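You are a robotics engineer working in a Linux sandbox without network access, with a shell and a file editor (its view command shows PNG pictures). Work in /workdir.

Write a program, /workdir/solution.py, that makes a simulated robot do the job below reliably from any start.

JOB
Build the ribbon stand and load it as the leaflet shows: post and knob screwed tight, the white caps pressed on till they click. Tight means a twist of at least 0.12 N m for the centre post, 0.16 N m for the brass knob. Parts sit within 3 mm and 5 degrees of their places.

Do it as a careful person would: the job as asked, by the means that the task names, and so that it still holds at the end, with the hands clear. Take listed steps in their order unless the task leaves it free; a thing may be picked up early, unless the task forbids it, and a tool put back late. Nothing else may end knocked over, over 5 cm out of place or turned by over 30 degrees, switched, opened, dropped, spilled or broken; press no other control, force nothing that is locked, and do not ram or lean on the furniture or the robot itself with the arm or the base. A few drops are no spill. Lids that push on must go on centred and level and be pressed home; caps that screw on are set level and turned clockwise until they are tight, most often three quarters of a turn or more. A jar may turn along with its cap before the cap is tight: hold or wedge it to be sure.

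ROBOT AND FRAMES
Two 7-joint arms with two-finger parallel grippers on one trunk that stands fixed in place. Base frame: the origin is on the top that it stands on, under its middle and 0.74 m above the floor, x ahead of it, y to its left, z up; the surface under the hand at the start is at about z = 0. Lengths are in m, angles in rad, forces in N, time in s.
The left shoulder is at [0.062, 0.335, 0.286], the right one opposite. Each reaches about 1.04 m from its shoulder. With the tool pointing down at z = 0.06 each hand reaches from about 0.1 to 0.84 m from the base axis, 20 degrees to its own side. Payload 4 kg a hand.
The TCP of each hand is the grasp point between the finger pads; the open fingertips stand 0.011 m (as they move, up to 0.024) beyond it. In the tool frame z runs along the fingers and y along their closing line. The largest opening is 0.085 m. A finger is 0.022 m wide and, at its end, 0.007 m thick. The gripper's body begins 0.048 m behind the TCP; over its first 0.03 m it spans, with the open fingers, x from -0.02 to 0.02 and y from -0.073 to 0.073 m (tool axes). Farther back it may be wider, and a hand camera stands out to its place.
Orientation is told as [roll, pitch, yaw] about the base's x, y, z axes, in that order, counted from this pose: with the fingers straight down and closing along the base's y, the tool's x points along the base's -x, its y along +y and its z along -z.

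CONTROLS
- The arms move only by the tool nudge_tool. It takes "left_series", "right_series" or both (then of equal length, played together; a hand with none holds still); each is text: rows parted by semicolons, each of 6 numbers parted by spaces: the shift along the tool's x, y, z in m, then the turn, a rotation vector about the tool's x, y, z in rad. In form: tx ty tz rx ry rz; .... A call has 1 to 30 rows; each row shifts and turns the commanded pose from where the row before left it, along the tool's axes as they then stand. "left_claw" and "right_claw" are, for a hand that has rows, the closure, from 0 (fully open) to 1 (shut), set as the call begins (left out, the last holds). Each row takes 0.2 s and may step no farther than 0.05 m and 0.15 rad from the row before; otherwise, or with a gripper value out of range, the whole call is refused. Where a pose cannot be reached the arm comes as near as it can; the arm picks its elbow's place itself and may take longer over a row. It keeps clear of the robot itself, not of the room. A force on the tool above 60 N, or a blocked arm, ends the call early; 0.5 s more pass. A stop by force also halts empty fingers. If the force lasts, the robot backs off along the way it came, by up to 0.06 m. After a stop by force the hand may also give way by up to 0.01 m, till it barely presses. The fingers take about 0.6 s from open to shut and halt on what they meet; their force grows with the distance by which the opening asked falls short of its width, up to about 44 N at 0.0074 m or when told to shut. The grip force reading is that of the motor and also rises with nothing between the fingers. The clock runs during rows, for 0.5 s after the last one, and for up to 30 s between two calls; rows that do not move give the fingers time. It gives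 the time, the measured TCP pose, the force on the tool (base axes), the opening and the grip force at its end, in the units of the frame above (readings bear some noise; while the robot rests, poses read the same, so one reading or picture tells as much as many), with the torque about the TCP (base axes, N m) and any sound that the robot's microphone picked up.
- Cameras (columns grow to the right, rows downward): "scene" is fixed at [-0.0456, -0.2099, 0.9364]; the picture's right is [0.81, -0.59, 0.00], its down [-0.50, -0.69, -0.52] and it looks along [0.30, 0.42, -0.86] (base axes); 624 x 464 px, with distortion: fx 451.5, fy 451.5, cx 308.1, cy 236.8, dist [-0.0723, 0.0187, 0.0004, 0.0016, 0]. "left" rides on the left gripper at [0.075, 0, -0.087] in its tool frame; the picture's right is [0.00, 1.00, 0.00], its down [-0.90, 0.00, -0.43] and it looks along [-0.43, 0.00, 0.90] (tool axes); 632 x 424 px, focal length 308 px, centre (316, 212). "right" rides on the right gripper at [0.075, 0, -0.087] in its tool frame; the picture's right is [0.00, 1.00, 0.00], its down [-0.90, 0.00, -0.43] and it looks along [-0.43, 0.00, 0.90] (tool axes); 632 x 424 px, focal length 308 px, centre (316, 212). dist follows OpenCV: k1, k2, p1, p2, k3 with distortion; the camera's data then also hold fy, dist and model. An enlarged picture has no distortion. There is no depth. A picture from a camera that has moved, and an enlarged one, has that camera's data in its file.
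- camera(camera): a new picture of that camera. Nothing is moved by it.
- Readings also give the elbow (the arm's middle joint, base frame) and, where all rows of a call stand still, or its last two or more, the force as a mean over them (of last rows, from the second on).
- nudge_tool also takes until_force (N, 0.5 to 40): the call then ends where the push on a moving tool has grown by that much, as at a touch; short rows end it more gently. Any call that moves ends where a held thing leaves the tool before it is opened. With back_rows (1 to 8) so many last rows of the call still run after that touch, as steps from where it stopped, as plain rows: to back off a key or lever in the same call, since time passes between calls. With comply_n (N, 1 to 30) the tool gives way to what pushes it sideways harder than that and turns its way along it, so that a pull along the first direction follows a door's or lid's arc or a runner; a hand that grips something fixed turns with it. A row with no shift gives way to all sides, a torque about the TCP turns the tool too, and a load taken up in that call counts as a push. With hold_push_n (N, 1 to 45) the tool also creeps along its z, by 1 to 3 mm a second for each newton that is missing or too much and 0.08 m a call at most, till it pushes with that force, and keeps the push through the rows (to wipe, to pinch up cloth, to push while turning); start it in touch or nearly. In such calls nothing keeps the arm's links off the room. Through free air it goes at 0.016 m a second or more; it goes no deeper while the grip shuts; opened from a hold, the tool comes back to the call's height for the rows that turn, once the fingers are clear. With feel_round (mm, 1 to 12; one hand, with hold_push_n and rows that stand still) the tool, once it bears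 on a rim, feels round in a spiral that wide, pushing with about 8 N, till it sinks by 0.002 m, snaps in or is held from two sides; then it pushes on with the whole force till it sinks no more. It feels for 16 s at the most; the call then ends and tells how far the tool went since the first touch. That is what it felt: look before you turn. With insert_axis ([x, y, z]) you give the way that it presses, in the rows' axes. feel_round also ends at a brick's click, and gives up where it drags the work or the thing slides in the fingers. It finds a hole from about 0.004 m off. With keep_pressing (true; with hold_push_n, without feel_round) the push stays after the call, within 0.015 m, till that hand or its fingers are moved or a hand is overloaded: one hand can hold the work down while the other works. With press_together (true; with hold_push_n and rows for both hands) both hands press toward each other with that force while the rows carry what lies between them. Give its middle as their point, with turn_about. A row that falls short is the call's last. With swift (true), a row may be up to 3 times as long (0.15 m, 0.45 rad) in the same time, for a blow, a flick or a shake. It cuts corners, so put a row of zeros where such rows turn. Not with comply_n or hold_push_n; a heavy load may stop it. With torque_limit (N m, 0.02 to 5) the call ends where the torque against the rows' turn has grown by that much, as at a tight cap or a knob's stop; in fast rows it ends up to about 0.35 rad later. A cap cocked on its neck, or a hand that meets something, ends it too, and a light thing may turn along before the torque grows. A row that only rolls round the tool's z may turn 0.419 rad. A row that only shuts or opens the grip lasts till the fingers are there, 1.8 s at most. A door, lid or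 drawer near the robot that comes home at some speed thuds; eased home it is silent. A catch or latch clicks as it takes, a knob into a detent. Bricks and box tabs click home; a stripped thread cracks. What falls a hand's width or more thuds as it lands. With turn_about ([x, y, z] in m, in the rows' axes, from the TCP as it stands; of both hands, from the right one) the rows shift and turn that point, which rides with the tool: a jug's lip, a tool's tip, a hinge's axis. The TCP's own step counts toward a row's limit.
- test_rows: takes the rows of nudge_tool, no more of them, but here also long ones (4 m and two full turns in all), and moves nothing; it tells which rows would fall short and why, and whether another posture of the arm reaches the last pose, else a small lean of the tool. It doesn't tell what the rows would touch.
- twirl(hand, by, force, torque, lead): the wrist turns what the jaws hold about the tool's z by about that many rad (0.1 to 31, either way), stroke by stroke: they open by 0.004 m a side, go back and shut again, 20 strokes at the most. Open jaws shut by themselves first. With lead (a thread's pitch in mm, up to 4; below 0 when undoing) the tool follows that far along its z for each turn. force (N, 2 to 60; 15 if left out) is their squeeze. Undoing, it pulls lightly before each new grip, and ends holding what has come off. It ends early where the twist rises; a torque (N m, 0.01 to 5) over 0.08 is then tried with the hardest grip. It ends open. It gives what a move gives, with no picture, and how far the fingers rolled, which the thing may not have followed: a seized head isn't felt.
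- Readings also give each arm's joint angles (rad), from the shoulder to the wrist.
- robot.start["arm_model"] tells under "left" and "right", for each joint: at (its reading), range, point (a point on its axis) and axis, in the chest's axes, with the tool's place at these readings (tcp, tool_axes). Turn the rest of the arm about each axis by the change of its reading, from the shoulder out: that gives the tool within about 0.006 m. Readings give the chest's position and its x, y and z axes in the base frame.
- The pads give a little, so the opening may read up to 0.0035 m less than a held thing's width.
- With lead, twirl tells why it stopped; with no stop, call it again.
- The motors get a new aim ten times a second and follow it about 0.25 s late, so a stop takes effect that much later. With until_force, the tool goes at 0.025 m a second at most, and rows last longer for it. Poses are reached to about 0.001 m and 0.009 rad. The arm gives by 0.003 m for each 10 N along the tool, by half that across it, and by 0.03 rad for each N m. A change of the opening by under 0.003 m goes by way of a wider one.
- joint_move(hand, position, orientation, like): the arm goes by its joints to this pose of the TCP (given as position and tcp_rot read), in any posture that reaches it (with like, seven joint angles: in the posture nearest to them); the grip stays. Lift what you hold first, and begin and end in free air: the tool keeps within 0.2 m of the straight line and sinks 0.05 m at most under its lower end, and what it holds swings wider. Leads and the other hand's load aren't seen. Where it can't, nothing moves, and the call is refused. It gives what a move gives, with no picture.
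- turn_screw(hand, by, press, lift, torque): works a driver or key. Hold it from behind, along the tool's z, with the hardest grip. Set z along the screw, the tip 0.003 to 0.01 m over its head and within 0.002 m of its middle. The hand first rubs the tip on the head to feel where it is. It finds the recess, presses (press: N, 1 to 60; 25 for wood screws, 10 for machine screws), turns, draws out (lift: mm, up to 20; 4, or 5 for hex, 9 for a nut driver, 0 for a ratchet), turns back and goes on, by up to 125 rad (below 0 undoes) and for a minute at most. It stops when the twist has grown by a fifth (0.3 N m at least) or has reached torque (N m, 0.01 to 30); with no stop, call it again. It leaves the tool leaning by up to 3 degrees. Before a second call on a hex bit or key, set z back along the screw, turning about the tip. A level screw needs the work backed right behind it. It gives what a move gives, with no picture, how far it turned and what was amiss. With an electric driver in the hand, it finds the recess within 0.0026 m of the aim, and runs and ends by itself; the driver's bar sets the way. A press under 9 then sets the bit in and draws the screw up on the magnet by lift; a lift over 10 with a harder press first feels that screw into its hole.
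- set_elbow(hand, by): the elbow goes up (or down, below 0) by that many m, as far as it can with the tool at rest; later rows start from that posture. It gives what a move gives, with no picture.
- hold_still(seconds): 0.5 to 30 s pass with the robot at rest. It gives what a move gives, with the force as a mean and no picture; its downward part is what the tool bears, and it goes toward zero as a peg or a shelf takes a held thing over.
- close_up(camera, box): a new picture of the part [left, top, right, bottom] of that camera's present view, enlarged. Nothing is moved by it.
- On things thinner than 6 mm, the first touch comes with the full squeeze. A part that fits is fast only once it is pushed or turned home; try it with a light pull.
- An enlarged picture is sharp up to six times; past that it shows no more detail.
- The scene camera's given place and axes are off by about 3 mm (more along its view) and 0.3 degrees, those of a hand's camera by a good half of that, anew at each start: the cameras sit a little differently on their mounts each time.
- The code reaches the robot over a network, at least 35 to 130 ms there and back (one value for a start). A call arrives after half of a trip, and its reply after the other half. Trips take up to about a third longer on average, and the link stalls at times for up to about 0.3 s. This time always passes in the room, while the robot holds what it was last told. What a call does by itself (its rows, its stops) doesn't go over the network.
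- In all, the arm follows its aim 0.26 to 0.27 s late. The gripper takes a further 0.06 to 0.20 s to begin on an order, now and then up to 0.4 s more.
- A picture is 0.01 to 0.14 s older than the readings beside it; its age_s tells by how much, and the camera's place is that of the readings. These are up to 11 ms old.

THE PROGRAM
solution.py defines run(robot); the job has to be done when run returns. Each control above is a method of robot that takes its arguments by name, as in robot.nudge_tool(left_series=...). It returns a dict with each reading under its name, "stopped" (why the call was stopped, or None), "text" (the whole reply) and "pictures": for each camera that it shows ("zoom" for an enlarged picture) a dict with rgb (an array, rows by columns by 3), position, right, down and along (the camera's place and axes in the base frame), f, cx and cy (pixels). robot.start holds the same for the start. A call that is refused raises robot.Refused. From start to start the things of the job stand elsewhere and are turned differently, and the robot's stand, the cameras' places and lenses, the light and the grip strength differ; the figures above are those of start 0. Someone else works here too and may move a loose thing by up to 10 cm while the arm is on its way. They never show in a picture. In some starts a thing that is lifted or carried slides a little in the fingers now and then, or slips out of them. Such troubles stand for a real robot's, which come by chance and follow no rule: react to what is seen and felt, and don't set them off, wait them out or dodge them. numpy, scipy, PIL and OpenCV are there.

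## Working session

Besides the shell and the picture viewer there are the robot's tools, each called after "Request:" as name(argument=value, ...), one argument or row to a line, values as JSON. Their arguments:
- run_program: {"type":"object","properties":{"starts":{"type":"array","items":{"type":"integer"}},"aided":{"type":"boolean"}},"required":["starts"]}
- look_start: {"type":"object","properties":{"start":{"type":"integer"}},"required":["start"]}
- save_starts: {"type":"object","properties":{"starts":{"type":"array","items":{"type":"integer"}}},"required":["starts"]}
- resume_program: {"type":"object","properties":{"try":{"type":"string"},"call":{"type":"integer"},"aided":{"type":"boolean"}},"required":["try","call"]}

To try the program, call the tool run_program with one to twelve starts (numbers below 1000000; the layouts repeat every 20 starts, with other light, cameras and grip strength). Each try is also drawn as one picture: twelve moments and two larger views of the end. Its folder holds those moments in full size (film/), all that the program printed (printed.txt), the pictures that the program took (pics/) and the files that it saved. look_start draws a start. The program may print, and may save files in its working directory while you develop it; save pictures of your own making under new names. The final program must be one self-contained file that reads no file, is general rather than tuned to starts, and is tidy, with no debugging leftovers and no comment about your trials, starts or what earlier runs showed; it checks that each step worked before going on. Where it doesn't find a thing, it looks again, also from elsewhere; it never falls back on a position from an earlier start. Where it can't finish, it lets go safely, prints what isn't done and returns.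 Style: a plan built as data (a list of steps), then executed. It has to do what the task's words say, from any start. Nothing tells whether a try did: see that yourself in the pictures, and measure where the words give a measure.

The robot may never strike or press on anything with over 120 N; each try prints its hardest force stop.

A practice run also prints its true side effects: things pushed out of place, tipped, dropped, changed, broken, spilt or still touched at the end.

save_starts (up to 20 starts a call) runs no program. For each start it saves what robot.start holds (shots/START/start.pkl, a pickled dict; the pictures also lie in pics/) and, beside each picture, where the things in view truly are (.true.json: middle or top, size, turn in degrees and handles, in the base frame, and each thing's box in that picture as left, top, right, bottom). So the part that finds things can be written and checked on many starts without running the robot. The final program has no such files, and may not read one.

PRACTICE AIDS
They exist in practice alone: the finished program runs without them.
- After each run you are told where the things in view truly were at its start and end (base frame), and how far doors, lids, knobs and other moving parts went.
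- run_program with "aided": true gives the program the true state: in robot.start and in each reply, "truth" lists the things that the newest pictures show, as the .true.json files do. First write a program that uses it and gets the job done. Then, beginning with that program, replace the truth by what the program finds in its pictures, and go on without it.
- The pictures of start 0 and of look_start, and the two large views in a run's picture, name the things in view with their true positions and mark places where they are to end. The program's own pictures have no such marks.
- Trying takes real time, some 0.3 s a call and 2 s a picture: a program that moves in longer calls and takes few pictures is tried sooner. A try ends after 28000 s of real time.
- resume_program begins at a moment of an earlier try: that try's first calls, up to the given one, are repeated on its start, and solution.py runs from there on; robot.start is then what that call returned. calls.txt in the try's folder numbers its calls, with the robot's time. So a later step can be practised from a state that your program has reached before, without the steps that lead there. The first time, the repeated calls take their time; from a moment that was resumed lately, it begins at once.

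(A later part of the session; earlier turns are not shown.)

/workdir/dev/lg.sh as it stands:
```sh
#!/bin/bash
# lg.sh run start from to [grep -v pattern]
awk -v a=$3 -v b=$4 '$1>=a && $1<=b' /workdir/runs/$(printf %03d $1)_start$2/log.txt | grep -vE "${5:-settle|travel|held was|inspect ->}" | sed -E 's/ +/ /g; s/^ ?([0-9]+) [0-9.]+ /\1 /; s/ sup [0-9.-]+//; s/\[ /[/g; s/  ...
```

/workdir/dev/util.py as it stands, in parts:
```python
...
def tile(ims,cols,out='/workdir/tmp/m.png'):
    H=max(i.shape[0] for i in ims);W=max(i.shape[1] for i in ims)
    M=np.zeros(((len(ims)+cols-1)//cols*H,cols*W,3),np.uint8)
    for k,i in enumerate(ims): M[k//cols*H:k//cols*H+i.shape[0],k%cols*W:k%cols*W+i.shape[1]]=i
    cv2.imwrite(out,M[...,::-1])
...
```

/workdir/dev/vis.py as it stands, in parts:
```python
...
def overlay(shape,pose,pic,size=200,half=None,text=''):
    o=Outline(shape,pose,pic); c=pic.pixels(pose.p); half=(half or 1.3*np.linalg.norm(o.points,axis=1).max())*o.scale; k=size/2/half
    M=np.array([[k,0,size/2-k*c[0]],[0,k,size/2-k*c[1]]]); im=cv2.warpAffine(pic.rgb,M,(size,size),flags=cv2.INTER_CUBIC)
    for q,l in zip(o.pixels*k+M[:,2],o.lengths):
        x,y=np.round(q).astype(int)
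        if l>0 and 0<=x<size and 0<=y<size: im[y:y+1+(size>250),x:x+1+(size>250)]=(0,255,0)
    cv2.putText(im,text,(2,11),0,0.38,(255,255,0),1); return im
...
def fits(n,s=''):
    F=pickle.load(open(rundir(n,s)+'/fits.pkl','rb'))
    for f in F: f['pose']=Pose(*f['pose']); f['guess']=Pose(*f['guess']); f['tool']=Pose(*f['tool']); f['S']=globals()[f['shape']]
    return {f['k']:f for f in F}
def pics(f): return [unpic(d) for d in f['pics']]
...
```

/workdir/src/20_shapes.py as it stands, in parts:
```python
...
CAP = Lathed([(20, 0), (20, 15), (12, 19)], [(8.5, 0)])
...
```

View /workdir/tmp/m.png

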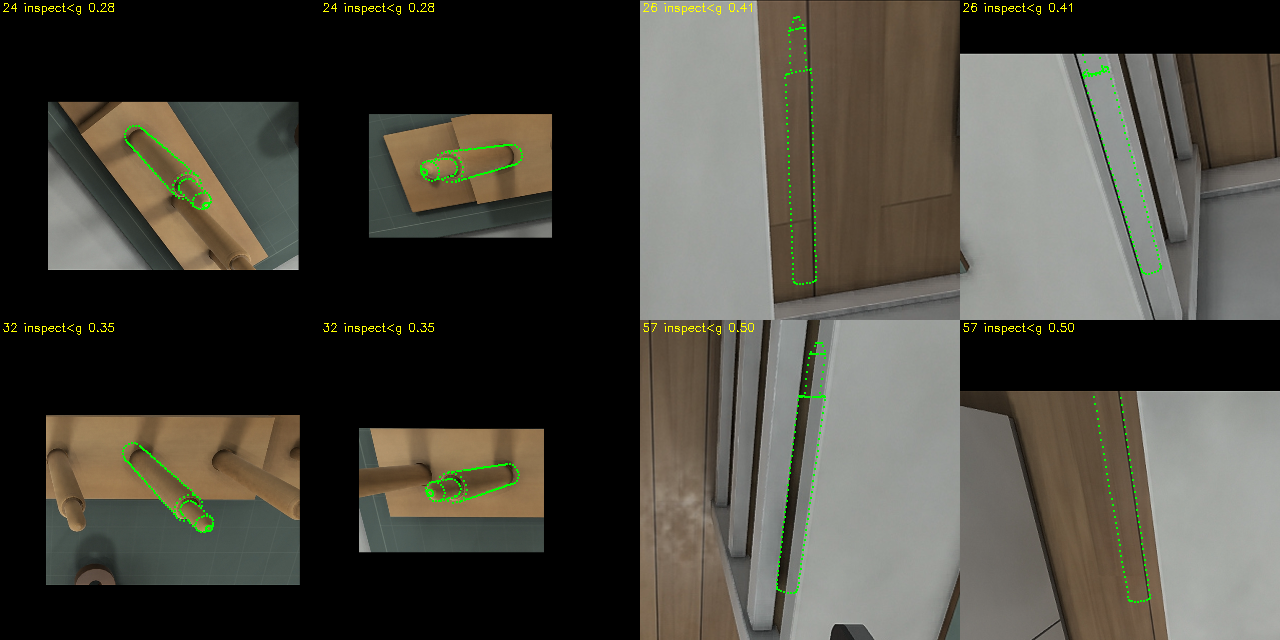

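```bash
cd /workdir && dev/lg.sh 23 15 715 850 "settle|travel|held was|inspect ->|fingers 0.085|check_base" | cut -c1-150 | head -48; echo; dev/lg.sh 23 0 545 563; for d in runs/023_*; do stat -c '%w %y %n' $d/log.txt $d/solution.py | cut -c12-19,47-55,72-; done
```

```text
718 fit 126 pick_up<fetch PLATE [0.2879 -0.1891 0.0099] ax[-0.004 0. 1.] share 0.63 d [-0.2 0. 0.] true-fit [14.1 0.1 1.1]
719 lower [0.0146 5. 0.004] -> False [0.3155 -0.1874 0.0362] F[0.5 0.5 0.] foot None
724 fingers 0.000 -> 0.0300 37.9 N F[0.2 -0.5 -0.3] [0.3154 -0.1885 0.0324]
731 fit 128 check_grip<g PLATE [0.3152 0.0482 0.1627] ax[0.002 -0.003 1.] share 0.50 d [-0.3 -0.1 0.1] true-fit [13.8 -0.2 1.3]
731 fit 129 check_grip<g PLATE [0.3152 0.0482 0.1627] ax[0.002 -0.003 1.] share 0.50 d [2.2 -0.1 -8.5] true-fit [13.8 -0.2 1.3]
731 held now [-0.0276 0.0001 0.0225] ax[-0.001 0.002 -1.]
733 lower [0.029 3.] -> True [0.3437 0.0503 0.1552] F[-0.8 -0.8 -0.7] foot [0.316 0.0502 0.1286]
736 lower [0.0298 3.] -> True [0.3435 0.0507 0.1624] F[-0.5 0.6 -0.3] foot [0.3158 0.0506 0.1357]
739 lower [0.0297 3.] -> True [0.3421 0.0482 0.1627] F[0.2 0.3 0.4] foot [0.3144 0.0482 0.136]
745 fit 131 check_grip<g PLATE [0.3132 0.0476 0.1577] ax[0.057 -0.007 0.998] share 0.49 d [-0.3 -0.2 0.6] true-fit [13.8 0.4 1.3]
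745 fit 132 check_grip<g PLATE [0.3131 0.0476 0.1578] ax[0.063 -0.006 0.998] share 0.50 d [2.1 -0.2 -8.] true-fit [13.9 0.4 1.2]
745 held now [-0.0279 0.0004 0.0218] ax[0.054 0.006 -0.999]
749 lower [0.029 3.] -> True [0.3424 0.0499 0.1569] F[-2.5 -0.8 -0.3] foot [0.3158 0.0494 0.1294]
752 lower [0.0287 3.] -> True [0.3398 0.0508 0.1641] F[0.6 0.1 1.] foot [0.3132 0.0503 0.1366]
755 lower [0.0287 3.] -> True [0.3406 0.0503 0.1597] F[0.8 0.3 -0.8] foot [0.314 0.0498 0.1322]
761 fit 134 check_grip<g PLATE [0.315 0.05 0.1578] ax[0.003 0.003 1.] share 0.52 d [0.2 0.3 0.2] true-fit [14. 0. 1.2]
761 fit 135 check_grip<g PLATE [0.3149 0.05 0.1576] ax[0.008 0.003 1.] share 0.52 d [2.8 0.2 -8.6] true-fit [14.1 -0. 1.4]
761 held now [-0.0277 0.0001 0.0216] ax[0.059 0.004 -0.998]
763 lower [0.029 3.] -> True [0.341 0.0489 0.1634] F[0.2 -0.7 1.1] foot [0.3145 0.0486 0.136]
767 lower [0.0297 3.] -> True [0.3425 0.0495 0.1545] F[0.2 -0.1 -0.5] foot [0.3159 0.0493 0.1269]
770 lower [0.0279 3.] -> True [0.3438 0.0495 0.1638] F[0.5 0.3 -0.7] foot [0.3172 0.0493 0.1363]
776 fit 137 check_grip<g PLATE [0.3171 0.0492 0.1572] ax[0.032 -0.001 0.999] share 0.51 d [-0.5 0. 0.6] true-fit [14.9 -0.2 0.8]
776 fit 138 check_grip<g PLATE [0.3171 0.0493 0.1573] ax[0.038 -0. 0.999] share 0.51 d [2.1 0. -8.] true-fit [14.9 -0.3 0.7]
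776 held now [-0.0282 0.0001 0.021] ax[0.084 0.005 -0.996]
778 lower [0.029 3.] -> True [0.3399 0.0513 0.1643] F[0. -1. 0.6] foot [0.3137 0.051 0.1364]
782 lower [0.029 3.] -> True [0.3423 0.0479 0.164] F[-0.4 0. -0.2] foot [0.3161 0.0476 0.1364]
785 lower [0.0295 3.] -> True [0.3427 0.0515 0.1634] F[-0.4 -0.2 0.3] foot [0.3165 0.0512 0.1356]
787 PRINT Setback: the brown plate does not go onto its seat.
791 fit 139 check_grip<g PLATE [0.3164 0.0515 0.1577] ax[0.046 0.002 0.999] share 0.50 d [-0.3 0.1 0.7] true-fit [14.6 -0.5 1.3]
791 fit 140 check_grip<g PLATE [0.3164 0.0516 0.1578] ax[0.052 0.003 0.999] share 0.52 d [2.5 0. -7.8] true-fit [14.6 -0.6 1.2]
791 held now [-0.0284 -0. 0.0203] ax[0.135 0.005 -0.991]
794 lower [0.026 2.5 0.0012] -> True [0.3154 -0.1931 0.0334] F[0.1 0.5 0.8] foot [0.29 -0.193 0.005]
795 fingers 0.039 -> 0.0394 0.0 N F[-0.8 -0.5 -0.2] [0.3154 -0.1931 0.0333]
805 fit 141 inspect<g PLATE [0.2909 -0.1931 0.0104] ax[-0.001 -0.004 1.] share 0.67 d [0.9 -0.1 0.8] true-fit [13.1 0.1 0.6]
805 fit 142 inspect<g PLATE [0.2909 -0.1931 0.0103] ax[-0.001 -0.004 1.] share 0.67 d [0. -0. -0.] true-fit [13.1 0.1 0.7]
805 grasp left cost 1.53 [0.2774 -0.1697 0.031] h-1.05 l0.00 held [0.027 -0. 0.0207] slant 0.00 put None
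809 fit 143 pick_up<fetch PLATE [0.2904 -0.193 0.0103] ax[-0.001 -0.004 1.] share 0.69 d [-0.4 0.1 0.] true-fit [13.6 -0. 0.7]
810 lower [0.0182 5. 0.004] -> False [0.2778 -0.1698 0.0335] F[0.4 -0.5 -0.8] foot None
812 fingers 0.000 -> 0.0292 37.3 N F[-0.2 -0.2 0.1] [0.2771 -0.1703 0.0314]
819 fit 145 check_grip<g PLATE [0.315 0.049 0.1623] ax[-0.002 -0.003 1.] share 0.53 d [-0.5 0.8 -0.5] true-fit [14. -0. 0.7]
819 fit 146 check_grip<g PLATE [0.315 0.049 0.1623] ax[-0.001 -0.003 1.] share 0.53 d [1.8 -3.1 6.9] true-fit [14. -0. 0.7]
819 held now [0.0257 0. 0.0215] ax[0.005 0.003 -1.]
822 lower [0.029 3.] -> True [0.3038 0.0717 0.1629] F[-1.2 0.7 0.1] foot [0.3167 0.0494 0.1372]
825 lower [0.0291 3.] -> True [0.3026 0.0716 0.1419] F[0.1 0.2 1.1] foot [0.3155 0.0493 0.1162]
826 fingers 0.039 -> 0.0387 0.1 N F[0.6 -0.2 -0.2] [0.3026 0.0716 0.1418]
834 fit 147 inspect<g PLATE [0.3158 0.049 0.1205] ax[-0.002 0.003 1.] share 0.51 d [0.5 -0.7 -0.5] true-fit [13.2 -0. 0.5]
834 fit 148 inspect<g PLATE [0.3158 0.049 0.1205] ax[-0.002 0.003 1.] share 0.51 d [0. 0. -0.] true-fit [13.2 -0. 0.5]
834 === ('screw_on', 'brass', 'knob', 'middle', 0.105, 0.092, 0.22) cpu 47 real 1444

549 lower [0.036 3. 0.003] -> False [0.3771 0.2582 0.1356] F[0.1 -0.2 0.2] foot [0.3706 0.2517 0.106]
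551 lower [0.033 3. 0.003] -> False [0.3766 0.2552 0.1029] F[0.1 0.1 -0.5] foot [0.3701 0.2487 0.0733]
553 lower [0.0173 3.] -> True [0.3783 0.2583 0.0882] F[1.4 0.3 1.8] foot [0.3718 0.2519 0.0585]
554 fingers 0.065 -> 0.0656 0.1 N F[0.5 -0.3 0.2] [0.3783 0.2582 0.0882]
557 fingers 0.085 -> 0.0853 0.1 N F[-0.7 0.4 -0.5] [0.3765 0.1567 0.1622]
562 fit 97 inspect<g SPOOL [0.3717 0.2524 0.0714] ax[0.003 -0.008 1.] share 0.52 d [1.1 2.2 -0.6] true-fit [0.3 -0.4 0.6]
562 fit 98 inspect<g SPOOL [0.3717 0.2524 0.0714] ax[0.003 -0.01 1.] share 0.53 d [0. 0. 0.] true-fit [0.3 -0.4 0.6]
562 PRINT Setback: the pink spool does not sit right.
17:55:12 18:40:53 runs/023_start0/log.txt
17:55:10 17:55:10 runs/023_start0/solution.py
17:55:13 18:28:06 runs/023_start15/log.txt
17:55:11 17:55:11 runs/023_start15/solution.py
17:55:42 18:11:31 runs/023_start18/log.txt
17:55:41 17:55:41 runs/023_start18/solution.py
17:55:40 18:06:50 runs/023_start19/log.txt
17:55:39 17:55:39 runs/023_start19/solution.py
17:55:41 18:30:38 runs/023_start2/log.txt
17:55:40 17:55:40 runs/023_start2/solution.py
17:55:41 18:20:17 runs/023_start3/log.txt
17:55:40 17:55:40 runs/023_start3/solution.py
17:55:13 18:01:57 runs/023_start8/log.txt
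17:55:11 17:55:11 runs/023_start8/solution.py
17:55:13 18:43:04 runs/023_start9/log.txt
17:55:11 17:55:11 runs/023_start9/solution.py
```

```bash
cd /workdir && cat dev/shapefit.py; python - <<'EOF'
exec(open('dev/vis.py').read())
ims=[]
for s in (9,15,19,2,0):
    F=fits(23,s); n=0
    for k,f in F.items():
        if f['shape']=='CAP' and ((f['who'].startswith('inspect') and k%2==0 and not f['step'] and s>2 and f['share']>0.25) or (f['who'].startswith('check_grip') and k%2 and n<1)):
            n+=f['who'].startswith('check_grip')
            for p in pics(f): ims.append(overlay(CAP,f['pose'],p,210,0.02,'s%d %d %.2f z%.2f'%(s,k,f['share'],f['pose'].R[2,2])))
F=fits(23,2)
for p in pics(F[142]): ims.append(overlay(CAP,F[142]['pose'],p,210,0.02,'mounted'))
tile(ims,6)
EOF
```

```text
exec(open('/workdir/dev/vis.py').read())
SL=FREE_SLACK
def shapefit(name,make,x0,data,iters=3,steps=np.arange(-1.2,1.21,0.2)):
    x=np.array(x0,float); D=[[f['pose'],pics(f)] for f in data]
    def sc(S): 
        t=0
        for pose,P in D:
            for p in P:
                o=Outline(S,pose,p); t+=(p.edge_strength(o.pixels[None],o.normals,0)[0]-0.1)@o.lengths
        return t
    for it in range(iters):
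        for i in range(len(x)):
            s=steps*(1 if it==0 else 0.4)
            v=[sc(make(*(x+d*np.eye(len(x))[i]))) for d in s]; x[i]+=s[int(np.argmax(v))]
        S=make(*x); sh=[]
        for d in D: f=refined(S,d[0],d[1],SL,0.001); d[0]=f.pose; sh.append(f.share)
        if it==iters-1: print(name,x.round(2),'share',np.round(sh,2),'z',np.round([d[0].p[2]*1000 for d in D],1),flush=True)
    return S,D
```

View /workdir/tmp/m.png

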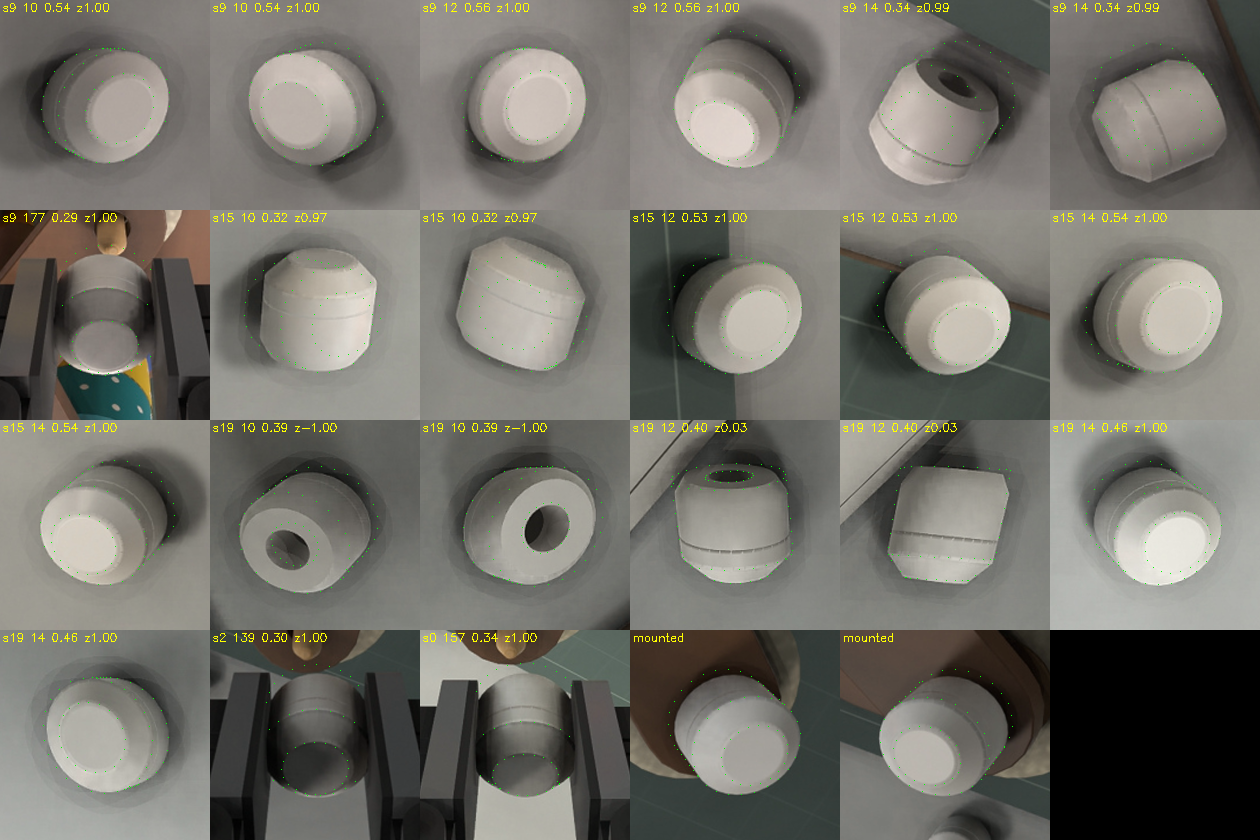

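```bash
cd /workdir; wc -l src/*; cat src/00_head* src/10_geometry* src/20_shapes* src/25_hand* src/27_plan*
```

```text
   18 src/00_head.py
   74 src/10_geometry.py
  114 src/20_shapes.py
   43 src/25_hand.py
   61 src/27_plan.py
  207 src/30_vision.py
   87 src/40_room.py
  139 src/45_scene.py
  201 src/50_arm.py
   88 src/55_grasp.py
  206 src/60_finder.py
  149 src/65_handler.py
  167 src/70_job.py
 1554 total
"""Builds the ribbon stand and loads it as its leaflet shows.

PLAN lists the steps. For each, the hand cameras find the part, a hand fetches it (standing it
upright first if need be) and mounts it by touch, and a last look confirms that it sits right.
Lengths are in metres, angles in radians, forces in newtons.
"""
from contextlib import suppress
from dataclasses import dataclass
from functools import cached_property, lru_cache
from itertools import islice, product
from typing import NamedTuple

import cv2
import numpy as np
from scipy.optimize import least_squares
from scipy.spatial.transform import Rotation


# ---------------------------------------------------------------- geometry

UP = np.array([0., 0., 1.])
DOWN = np.diag([-1., 1., -1.])      # the tool's axes at orientation [0, 0, 0]


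def unit(v):
    return v / (np.linalg.norm(v, axis=-1, keepdims=True) + 1e-12)


def wrapped(angle):
    return (angle + np.pi) % (2 * np.pi) - np.pi


def toward(heading):
    """Level unit vectors for headings counted from the base's x axis."""
    return np.stack([np.cos(heading), np.sin(heading), np.zeros_like(heading)], -1)


def heading_of(v):
    return np.arctan2(v[1], v[0])


def turn(rotvec):
    return Rotation.from_rotvec(rotvec).as_matrix()


def rotvec_of(matrix):
    return Rotation.from_matrix(matrix).as_rotvec()


def attitude(heading, lean=0.):
    """Tool axes with the camera's side toward heading; a lean above 0 swings the fingers that way."""
    return turn(UP * (heading + np.pi)) @ DOWN @ turn([0, lean, 0])


def at_height(point, z):
    return np.array([point[0], point[1], z])


def apart(a, b):
    """Distance as seen from above."""
    return np.linalg.norm(np.asarray(a)[..., :2] - np.asarray(b)[..., :2], axis=-1)


class Pose(NamedTuple):
    p: np.ndarray
    R: np.ndarray

    def world(self, points):
        return self.p + np.asarray(points) @ self.R.T

    def local(self, points):
        return (np.asarray(points) - self.p) @ self.R

    def shifted(self, by):
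        return Pose(self.p + by, self.R)

    def carrying(self, other):
        """Where a thing is whose pose in this frame is other."""
        return Pose(self.world(other.p), self.R @ other.R)

    def inverse(self):
        return Pose(-self.p @ self.R, self.R.T)

    @property
    def heading(self):
        return heading_of(self.R[:, 1]) + np.pi / 2

    @property
    def lean(self):
        return np.arctan2(self.R[2, 0], -self.R[2, 2])


# ---------------------------------------------------------------- what the things look like

def circle(radius, centre, start=0., end=2 * np.pi):
    count = int(np.clip((end - start) * radius / 0.0025, 20, 48))
    return np.asarray(centre) + radius * toward(np.linspace(start, end, count + 1))


def rectangle(half_x, half_y):
    return np.array([(half_x * x, half_y * y, 0) for x, y in ((1, 1), (-1, 1), (-1, -1), (1, -1), (1, 1))])


def pieces(lines, longest):
    """Cuts polylines into short pieces; returns their middles and their spans."""
    middles, spans = [], []
    for line in map(np.asarray, lines):
        for a, b in zip(line, line[1:]):
            count = int(np.linalg.norm(b - a) / longest) + 1
            middles += [a + (b - a) * (i + 0.5) / count for i in range(count)]
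            spans += [(b - a) / count] * count
    return np.array(middles), np.array(spans)


class Drawing:
    """A thing known by edges that are always in view."""

    def __init__(self, lines, longest=0.01):
        self.points, self.spans = pieces(lines, longest)

    def edges(self, eye):
        return self.points, self.spans


class Slab:
    """A flat part; its outline runs anticlockwise and its holes run clockwise."""

    def __init__(self, loops, height):
        self.height = height
        self.points, self.spans = pieces(loops, 0.004)
        self.radius = apart(self.points, UP).max()
        self.radii, self.levels = np.full(2, self.radius), np.array([-height, height]) / 2

    def edges(self, eye):
        near = UP * np.copysign(self.height / 2, eye[2])
        wall = (np.cross(self.spans, UP) * (eye - self.points)).sum(1) > 0
        return np.r_[self.points + near, self.points[wall] - near], np.r_[self.spans, self.spans[wall]]


class Lathed:
    """A round part, given in mm by (diameter, height) corners from foot to top and by further circles."""

    def __init__(self, corners, circles=()):
        self.height = corners[-1][1] / 1000
        rims = np.array([*corners, *circles]) / [2000, 1000] - [0, self.height / 2]
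        self.radii, self.levels = rims[:len(corners)].T
        self.radius = self.radii.max()
        self.points, self.spans = pieces([circle(r, UP * z) for r, z in rims], 1.)
        self.flank = pieces([np.c_[self.radii, 0 * self.radii, self.levels]], 0.003)

    def edges(self, eye):
        """The circles and contour lines that are seen from eye, given in the part's own frame."""
        (r, _, z), (dr, _, dz) = self.flank[0].T, self.flank[1].T
        grazing = (r * dz + dr * (eye[2] - z)) / (dz * np.hypot(*eye[:2]) + 1e-12)
        r, z, dr, dz, grazing = (v[np.abs(grazing) < 1, None] for v in (r, z, dr, dz, grazing))
        points, spans = self.points, self.spans
        for side in (1, -1):
            out = toward(heading_of(eye) + side * np.arccos(grazing[:, 0]))
            points, spans = np.r_[points, out * r + UP * z], np.r_[spans, out * dr + UP * dz]
        rays = points[:, None] + unit(eye - points)[:, None] * np.geomspace(0.0005, 0.04, 14)[:, None]
        body = np.interp(rays[..., 2], self.levels, self.radii, 0, 0)
        seen = (apart(rays, UP) > body - 0.0001).all(1)
        return points[seen], spans[seen]


RING_HEADINGS = {'red': 0., 'blue': 2 * np.pi / 3, 'green': 4 * np.pi / 3}
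SEATS = {'middle': np.zeros(3), **{ring: 0.056 * toward(a) for ring, a in RING_HEADINGS.items()}}
MAT_TOP, BASE_TOP, RACK_TOP = 0.007, 0.033, 0.033
BASE_RADIUS, MAT_HALF = 0.0895, (0.135, 0.38)
LEAFLET_HALF, LEAFLET_SLOPE = 0.21, np.array([0.5, 0., 0.866])


def plate_loops():
    arm = np.r_[[[0.008, -0.014, 0]], circle(0.014, SEATS['red'], -np.pi / 2, np.pi / 2), [[0.008, 0.014, 0]]]
    return ([arm @ turn(UP * a).T for a in RING_HEADINGS.values()]
            + [circle(0.0046, seat)[::-1] for seat in SEATS.values()])


def leaflet_lines():
    across = [[(-LEAFLET_HALF, up), (LEAFLET_HALF, up)] for up in (0.005, 0.1, 0.189)]
    upward = [[(side, 0.005), (side, 0.19)] for side in (-LEAFLET_HALF, 0.1, LEAFLET_HALF)]
    return [[LEAFLET_SLOPE * up + [0, side, 0] for side, up in line] for line in across + upward]


BASE = Drawing([circle(BASE_RADIUS, SEATS['middle'])]
               + [circle(r, SEATS[ring]) for ring in RING_HEADINGS for r in (0.0277, 0.0328)], 0.012)
MAT = Drawing([rectangle(*MAT_HALF)], 0.02)
RACK = Drawing([rectangle(0.025, 0.075), rectangle(0.025, 0.0275)[1:] + [0, -0.1025, -0.02]])
LEAFLET = Drawing(leaflet_lines(), 0.015)
PLATE = Slab(plate_loops(), 0.008)
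POST = Lathed([(22, 0), (22, 84), (7.9, 84), (7.9, 104), (6, 105)], [(22, 15.6)])
PEG = Lathed([(12, 0), (12, 103.5), (7, 103.5), (7, 121.3), (2.2, 126)])
SPOOL = Lathed([(54, 0), (54, 1.2), (49.5, 1.2), (49.5, 24.8), (54, 24.8), (54, 26)],
               [(d, z) for d in (15, 21.2, 48.8) for z in (0, 26)])
TAPE = Lathed([(48, 0), (48, 26)], [(d, z) for d in (19, 23) for z in (0, 26)])
BOBBIN = Lathed([(24, 0), (24, 2.4), (43.6, 2.4), (43.6, 23.6), (24, 23.6), (24, 26)], [(15, 0), (15, 26)])
KNOB = Lathed([(18, 0), (18, 8), (29.6, 8), (29.6, 20.3), (22.4, 24)], [(9, 0)])
CAP = Lathed([(20, 0), (20, 15), (12, 19)], [(8.5, 0)])

# Hue in degrees and saturation, once the table's grey has been made neutral.
COLOURS = {'red': (1, 0.66), 'orange': (21, 0.72), 'brown': (22, 0.43), 'wood': (30, 0.48),
           'cream': (40, 0.16), 'brass': (42, 0.78), 'yellow': (46, 0.74), 'green': (125, 0.38),
           'mat': (162, 0.13), 'teal': (186, 0.63), 'blue': (223, 0.6), 'purple': (266, 0.51),
           'pink': (337, 0.39), 'white': (30, 0.02)}


# ---------------------------------------------------------------- the hand's own shape

OPEN = 0.085
CAMERA = Pose(np.array([0.075, 0., -0.087]), np.array([[0, 1, 0], [-0.903, 0, -0.43], [-0.43, 0, 0.903]]).T)


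def fingertip(width):
    """How far the fingers, which swing on an arc, reach beyond the TCP at this opening."""
    return np.sqrt(0.0572 ** 2 - (width / 2 - 0.0065) ** 2) - 0.0331


def lofted(sections):
    """Blocks of eight corners between cross-sections given as (z, x from, x to, y from, y to)."""
    rings = [[(x, y, z) for x in (x0, x1) for y in (y0, y1)] for z, x0, x1, y0, y1 in sections]
    return [np.array(a + b) for a, b in zip(rings, rings[1:])]


def finger_blocks(width):
    tip, pad = fingertip(width), width / 2
    finger = lofted([(tip, -0.011, 0.011, pad, pad + 0.008),
                     (tip - 0.006, -0.011, 0.011, pad, pad + 0.014),
                     (tip - 0.036, -0.012, 0.012, pad, pad + 0.018),
                     (tip - 0.048, -0.019, 0.019, pad + 0.002, pad + 0.031),
                     (-0.066, -0.02, 0.02, 0.008 + pad / 3, 0.064 + pad / 5),
                     (-0.093, -0.02, 0.02, 0.008, 0.07)])
    return finger + [block * [1, -1, 1] for block in finger]


@lru_cache(64)
def hand_balls(width):
    """The hand as balls (x, y, z, radius) in the tool's frame."""
    blocks = (finger_blocks(width)
              + lofted([(-0.048, -0.02, 0.02, -0.03, 0.03), (-0.08, -0.022, 0.022, -0.035, 0.035)])
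              + lofted([(-0.084, 0.075, 0.09, -0.015, 0.015), (-0.105, 0.05, 0.1, -0.015, 0.015)])
              + lofted([(-0.085, -0.054, -0.03, -0.018, 0.018), (-0.122, -0.054, -0.03, -0.018, 0.018)])
              + lofted([(-0.143, 0.03, 0.08, -0.047, 0.047), (-0.165, 0.03, 0.08, -0.047, 0.047)]))
    sides = [block[[i, i | bit]] for block in blocks for i in range(8) for bit in (1, 2, 4) if not i & bit]
    palm = np.linspace([-0.02, 0, -0.048], [0.02, 0, -0.048], 5)
    points = np.unique(np.concatenate([pieces(sides, 0.012)[0], *blocks, palm]).round(4), axis=0)
    wrist = [(0, 0, z, 0.046) for z in np.arange(-0.125, -0.34, -0.025)]
    return np.r_[np.c_[points, np.zeros(len(points))], wrist]


# ---------------------------------------------------------------- the plan

class Kind(NamedTuple):
    shape: object
    width: float            # where it is gripped
    grip: float             # height of the grip above its foot
    slant: float            # how far off its axis the hand may hold it for mounting
    reversible: bool = False


KINDS = {'post': Kind(POST, 0.022, 0.055, 0.06),
         'peg': Kind(PEG, 0.012, 0.080, 0.85),
         'spool': Kind(SPOOL, 0.054, 0.019, 0.7, True),
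         'tape': Kind(TAPE, 0.048, 0.019, 0.7, True),
         'bobbin': Kind(BOBBIN, 0.043, 0.019, 0.7, True),
         'plate': Kind(PLATE, 0.028, 0.008, 0.1, True),
         'knob': Kind(KNOB, 0.030, 0.014, 0.06),
         'cap': Kind(CAP, 0.020, 0.010, 0.55)}


class Step(NamedTuple):
    how: str                # the method of Job that mounts the part
    colour: str
    kind: str
    seat: str               # the middle of the base, or one of its coloured rings
    entry: float            # height above the base at which the part's foot meets what it goes on or into
    foot: float             # height above the base at which its foot ends
    torque: float = 0.      # in N m


PLAN = [
    Step('screw_on', 'brown', 'post', 'middle', 0.012, 0.000, torque=0.17),
    Step('push_home', 'wood', 'peg', 'green', 0.000, -0.020),
    Step('push_home', 'wood', 'peg', 'blue', 0.000, -0.020),
    Step('push_home', 'wood', 'peg', 'red', 0.000, -0.020),
    Step('slide_on', 'green', 'bobbin', 'green', 0.106, 0.000),
    Step('slide_on', 'blue', 'tape', 'blue', 0.106, 0.000),
    Step('slide_on', 'red', 'spool', 'red', 0.106, 0.000),
    Step('slide_on', 'orange', 'bobbin', 'green', 0.106, 0.026),
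    Step('slide_on', 'yellow', 'tape', 'blue', 0.106, 0.026),
    Step('slide_on', 'pink', 'spool', 'red', 0.106, 0.026),
    Step('slide_on', 'cream', 'bobbin', 'green', 0.106, 0.052),
    Step('slide_on', 'teal', 'tape', 'blue', 0.106, 0.052),
    Step('slide_on', 'purple', 'spool', 'red', 0.106, 0.052),
    Step('push_home', 'brown', 'plate', 'middle', 0.106, 0.084),
    Step('screw_on', 'brass', 'knob', 'middle', 0.105, 0.092, torque=0.22),
    Step('click_on', 'white', 'cap', 'green', 0.106, 0.095),
    Step('click_on', 'white', 'cap', 'blue', 0.106, 0.095),
    Step('click_on', 'white', 'cap', 'red', 0.106, 0.095),
]
THREAD_PITCH = 1.25         # mm a turn


class Mishap(Exception):
    """A step did not go as meant; it can be tried again."""


class NoWay(Mishap):
    """The hand cannot get to a place; it has not moved."""
```

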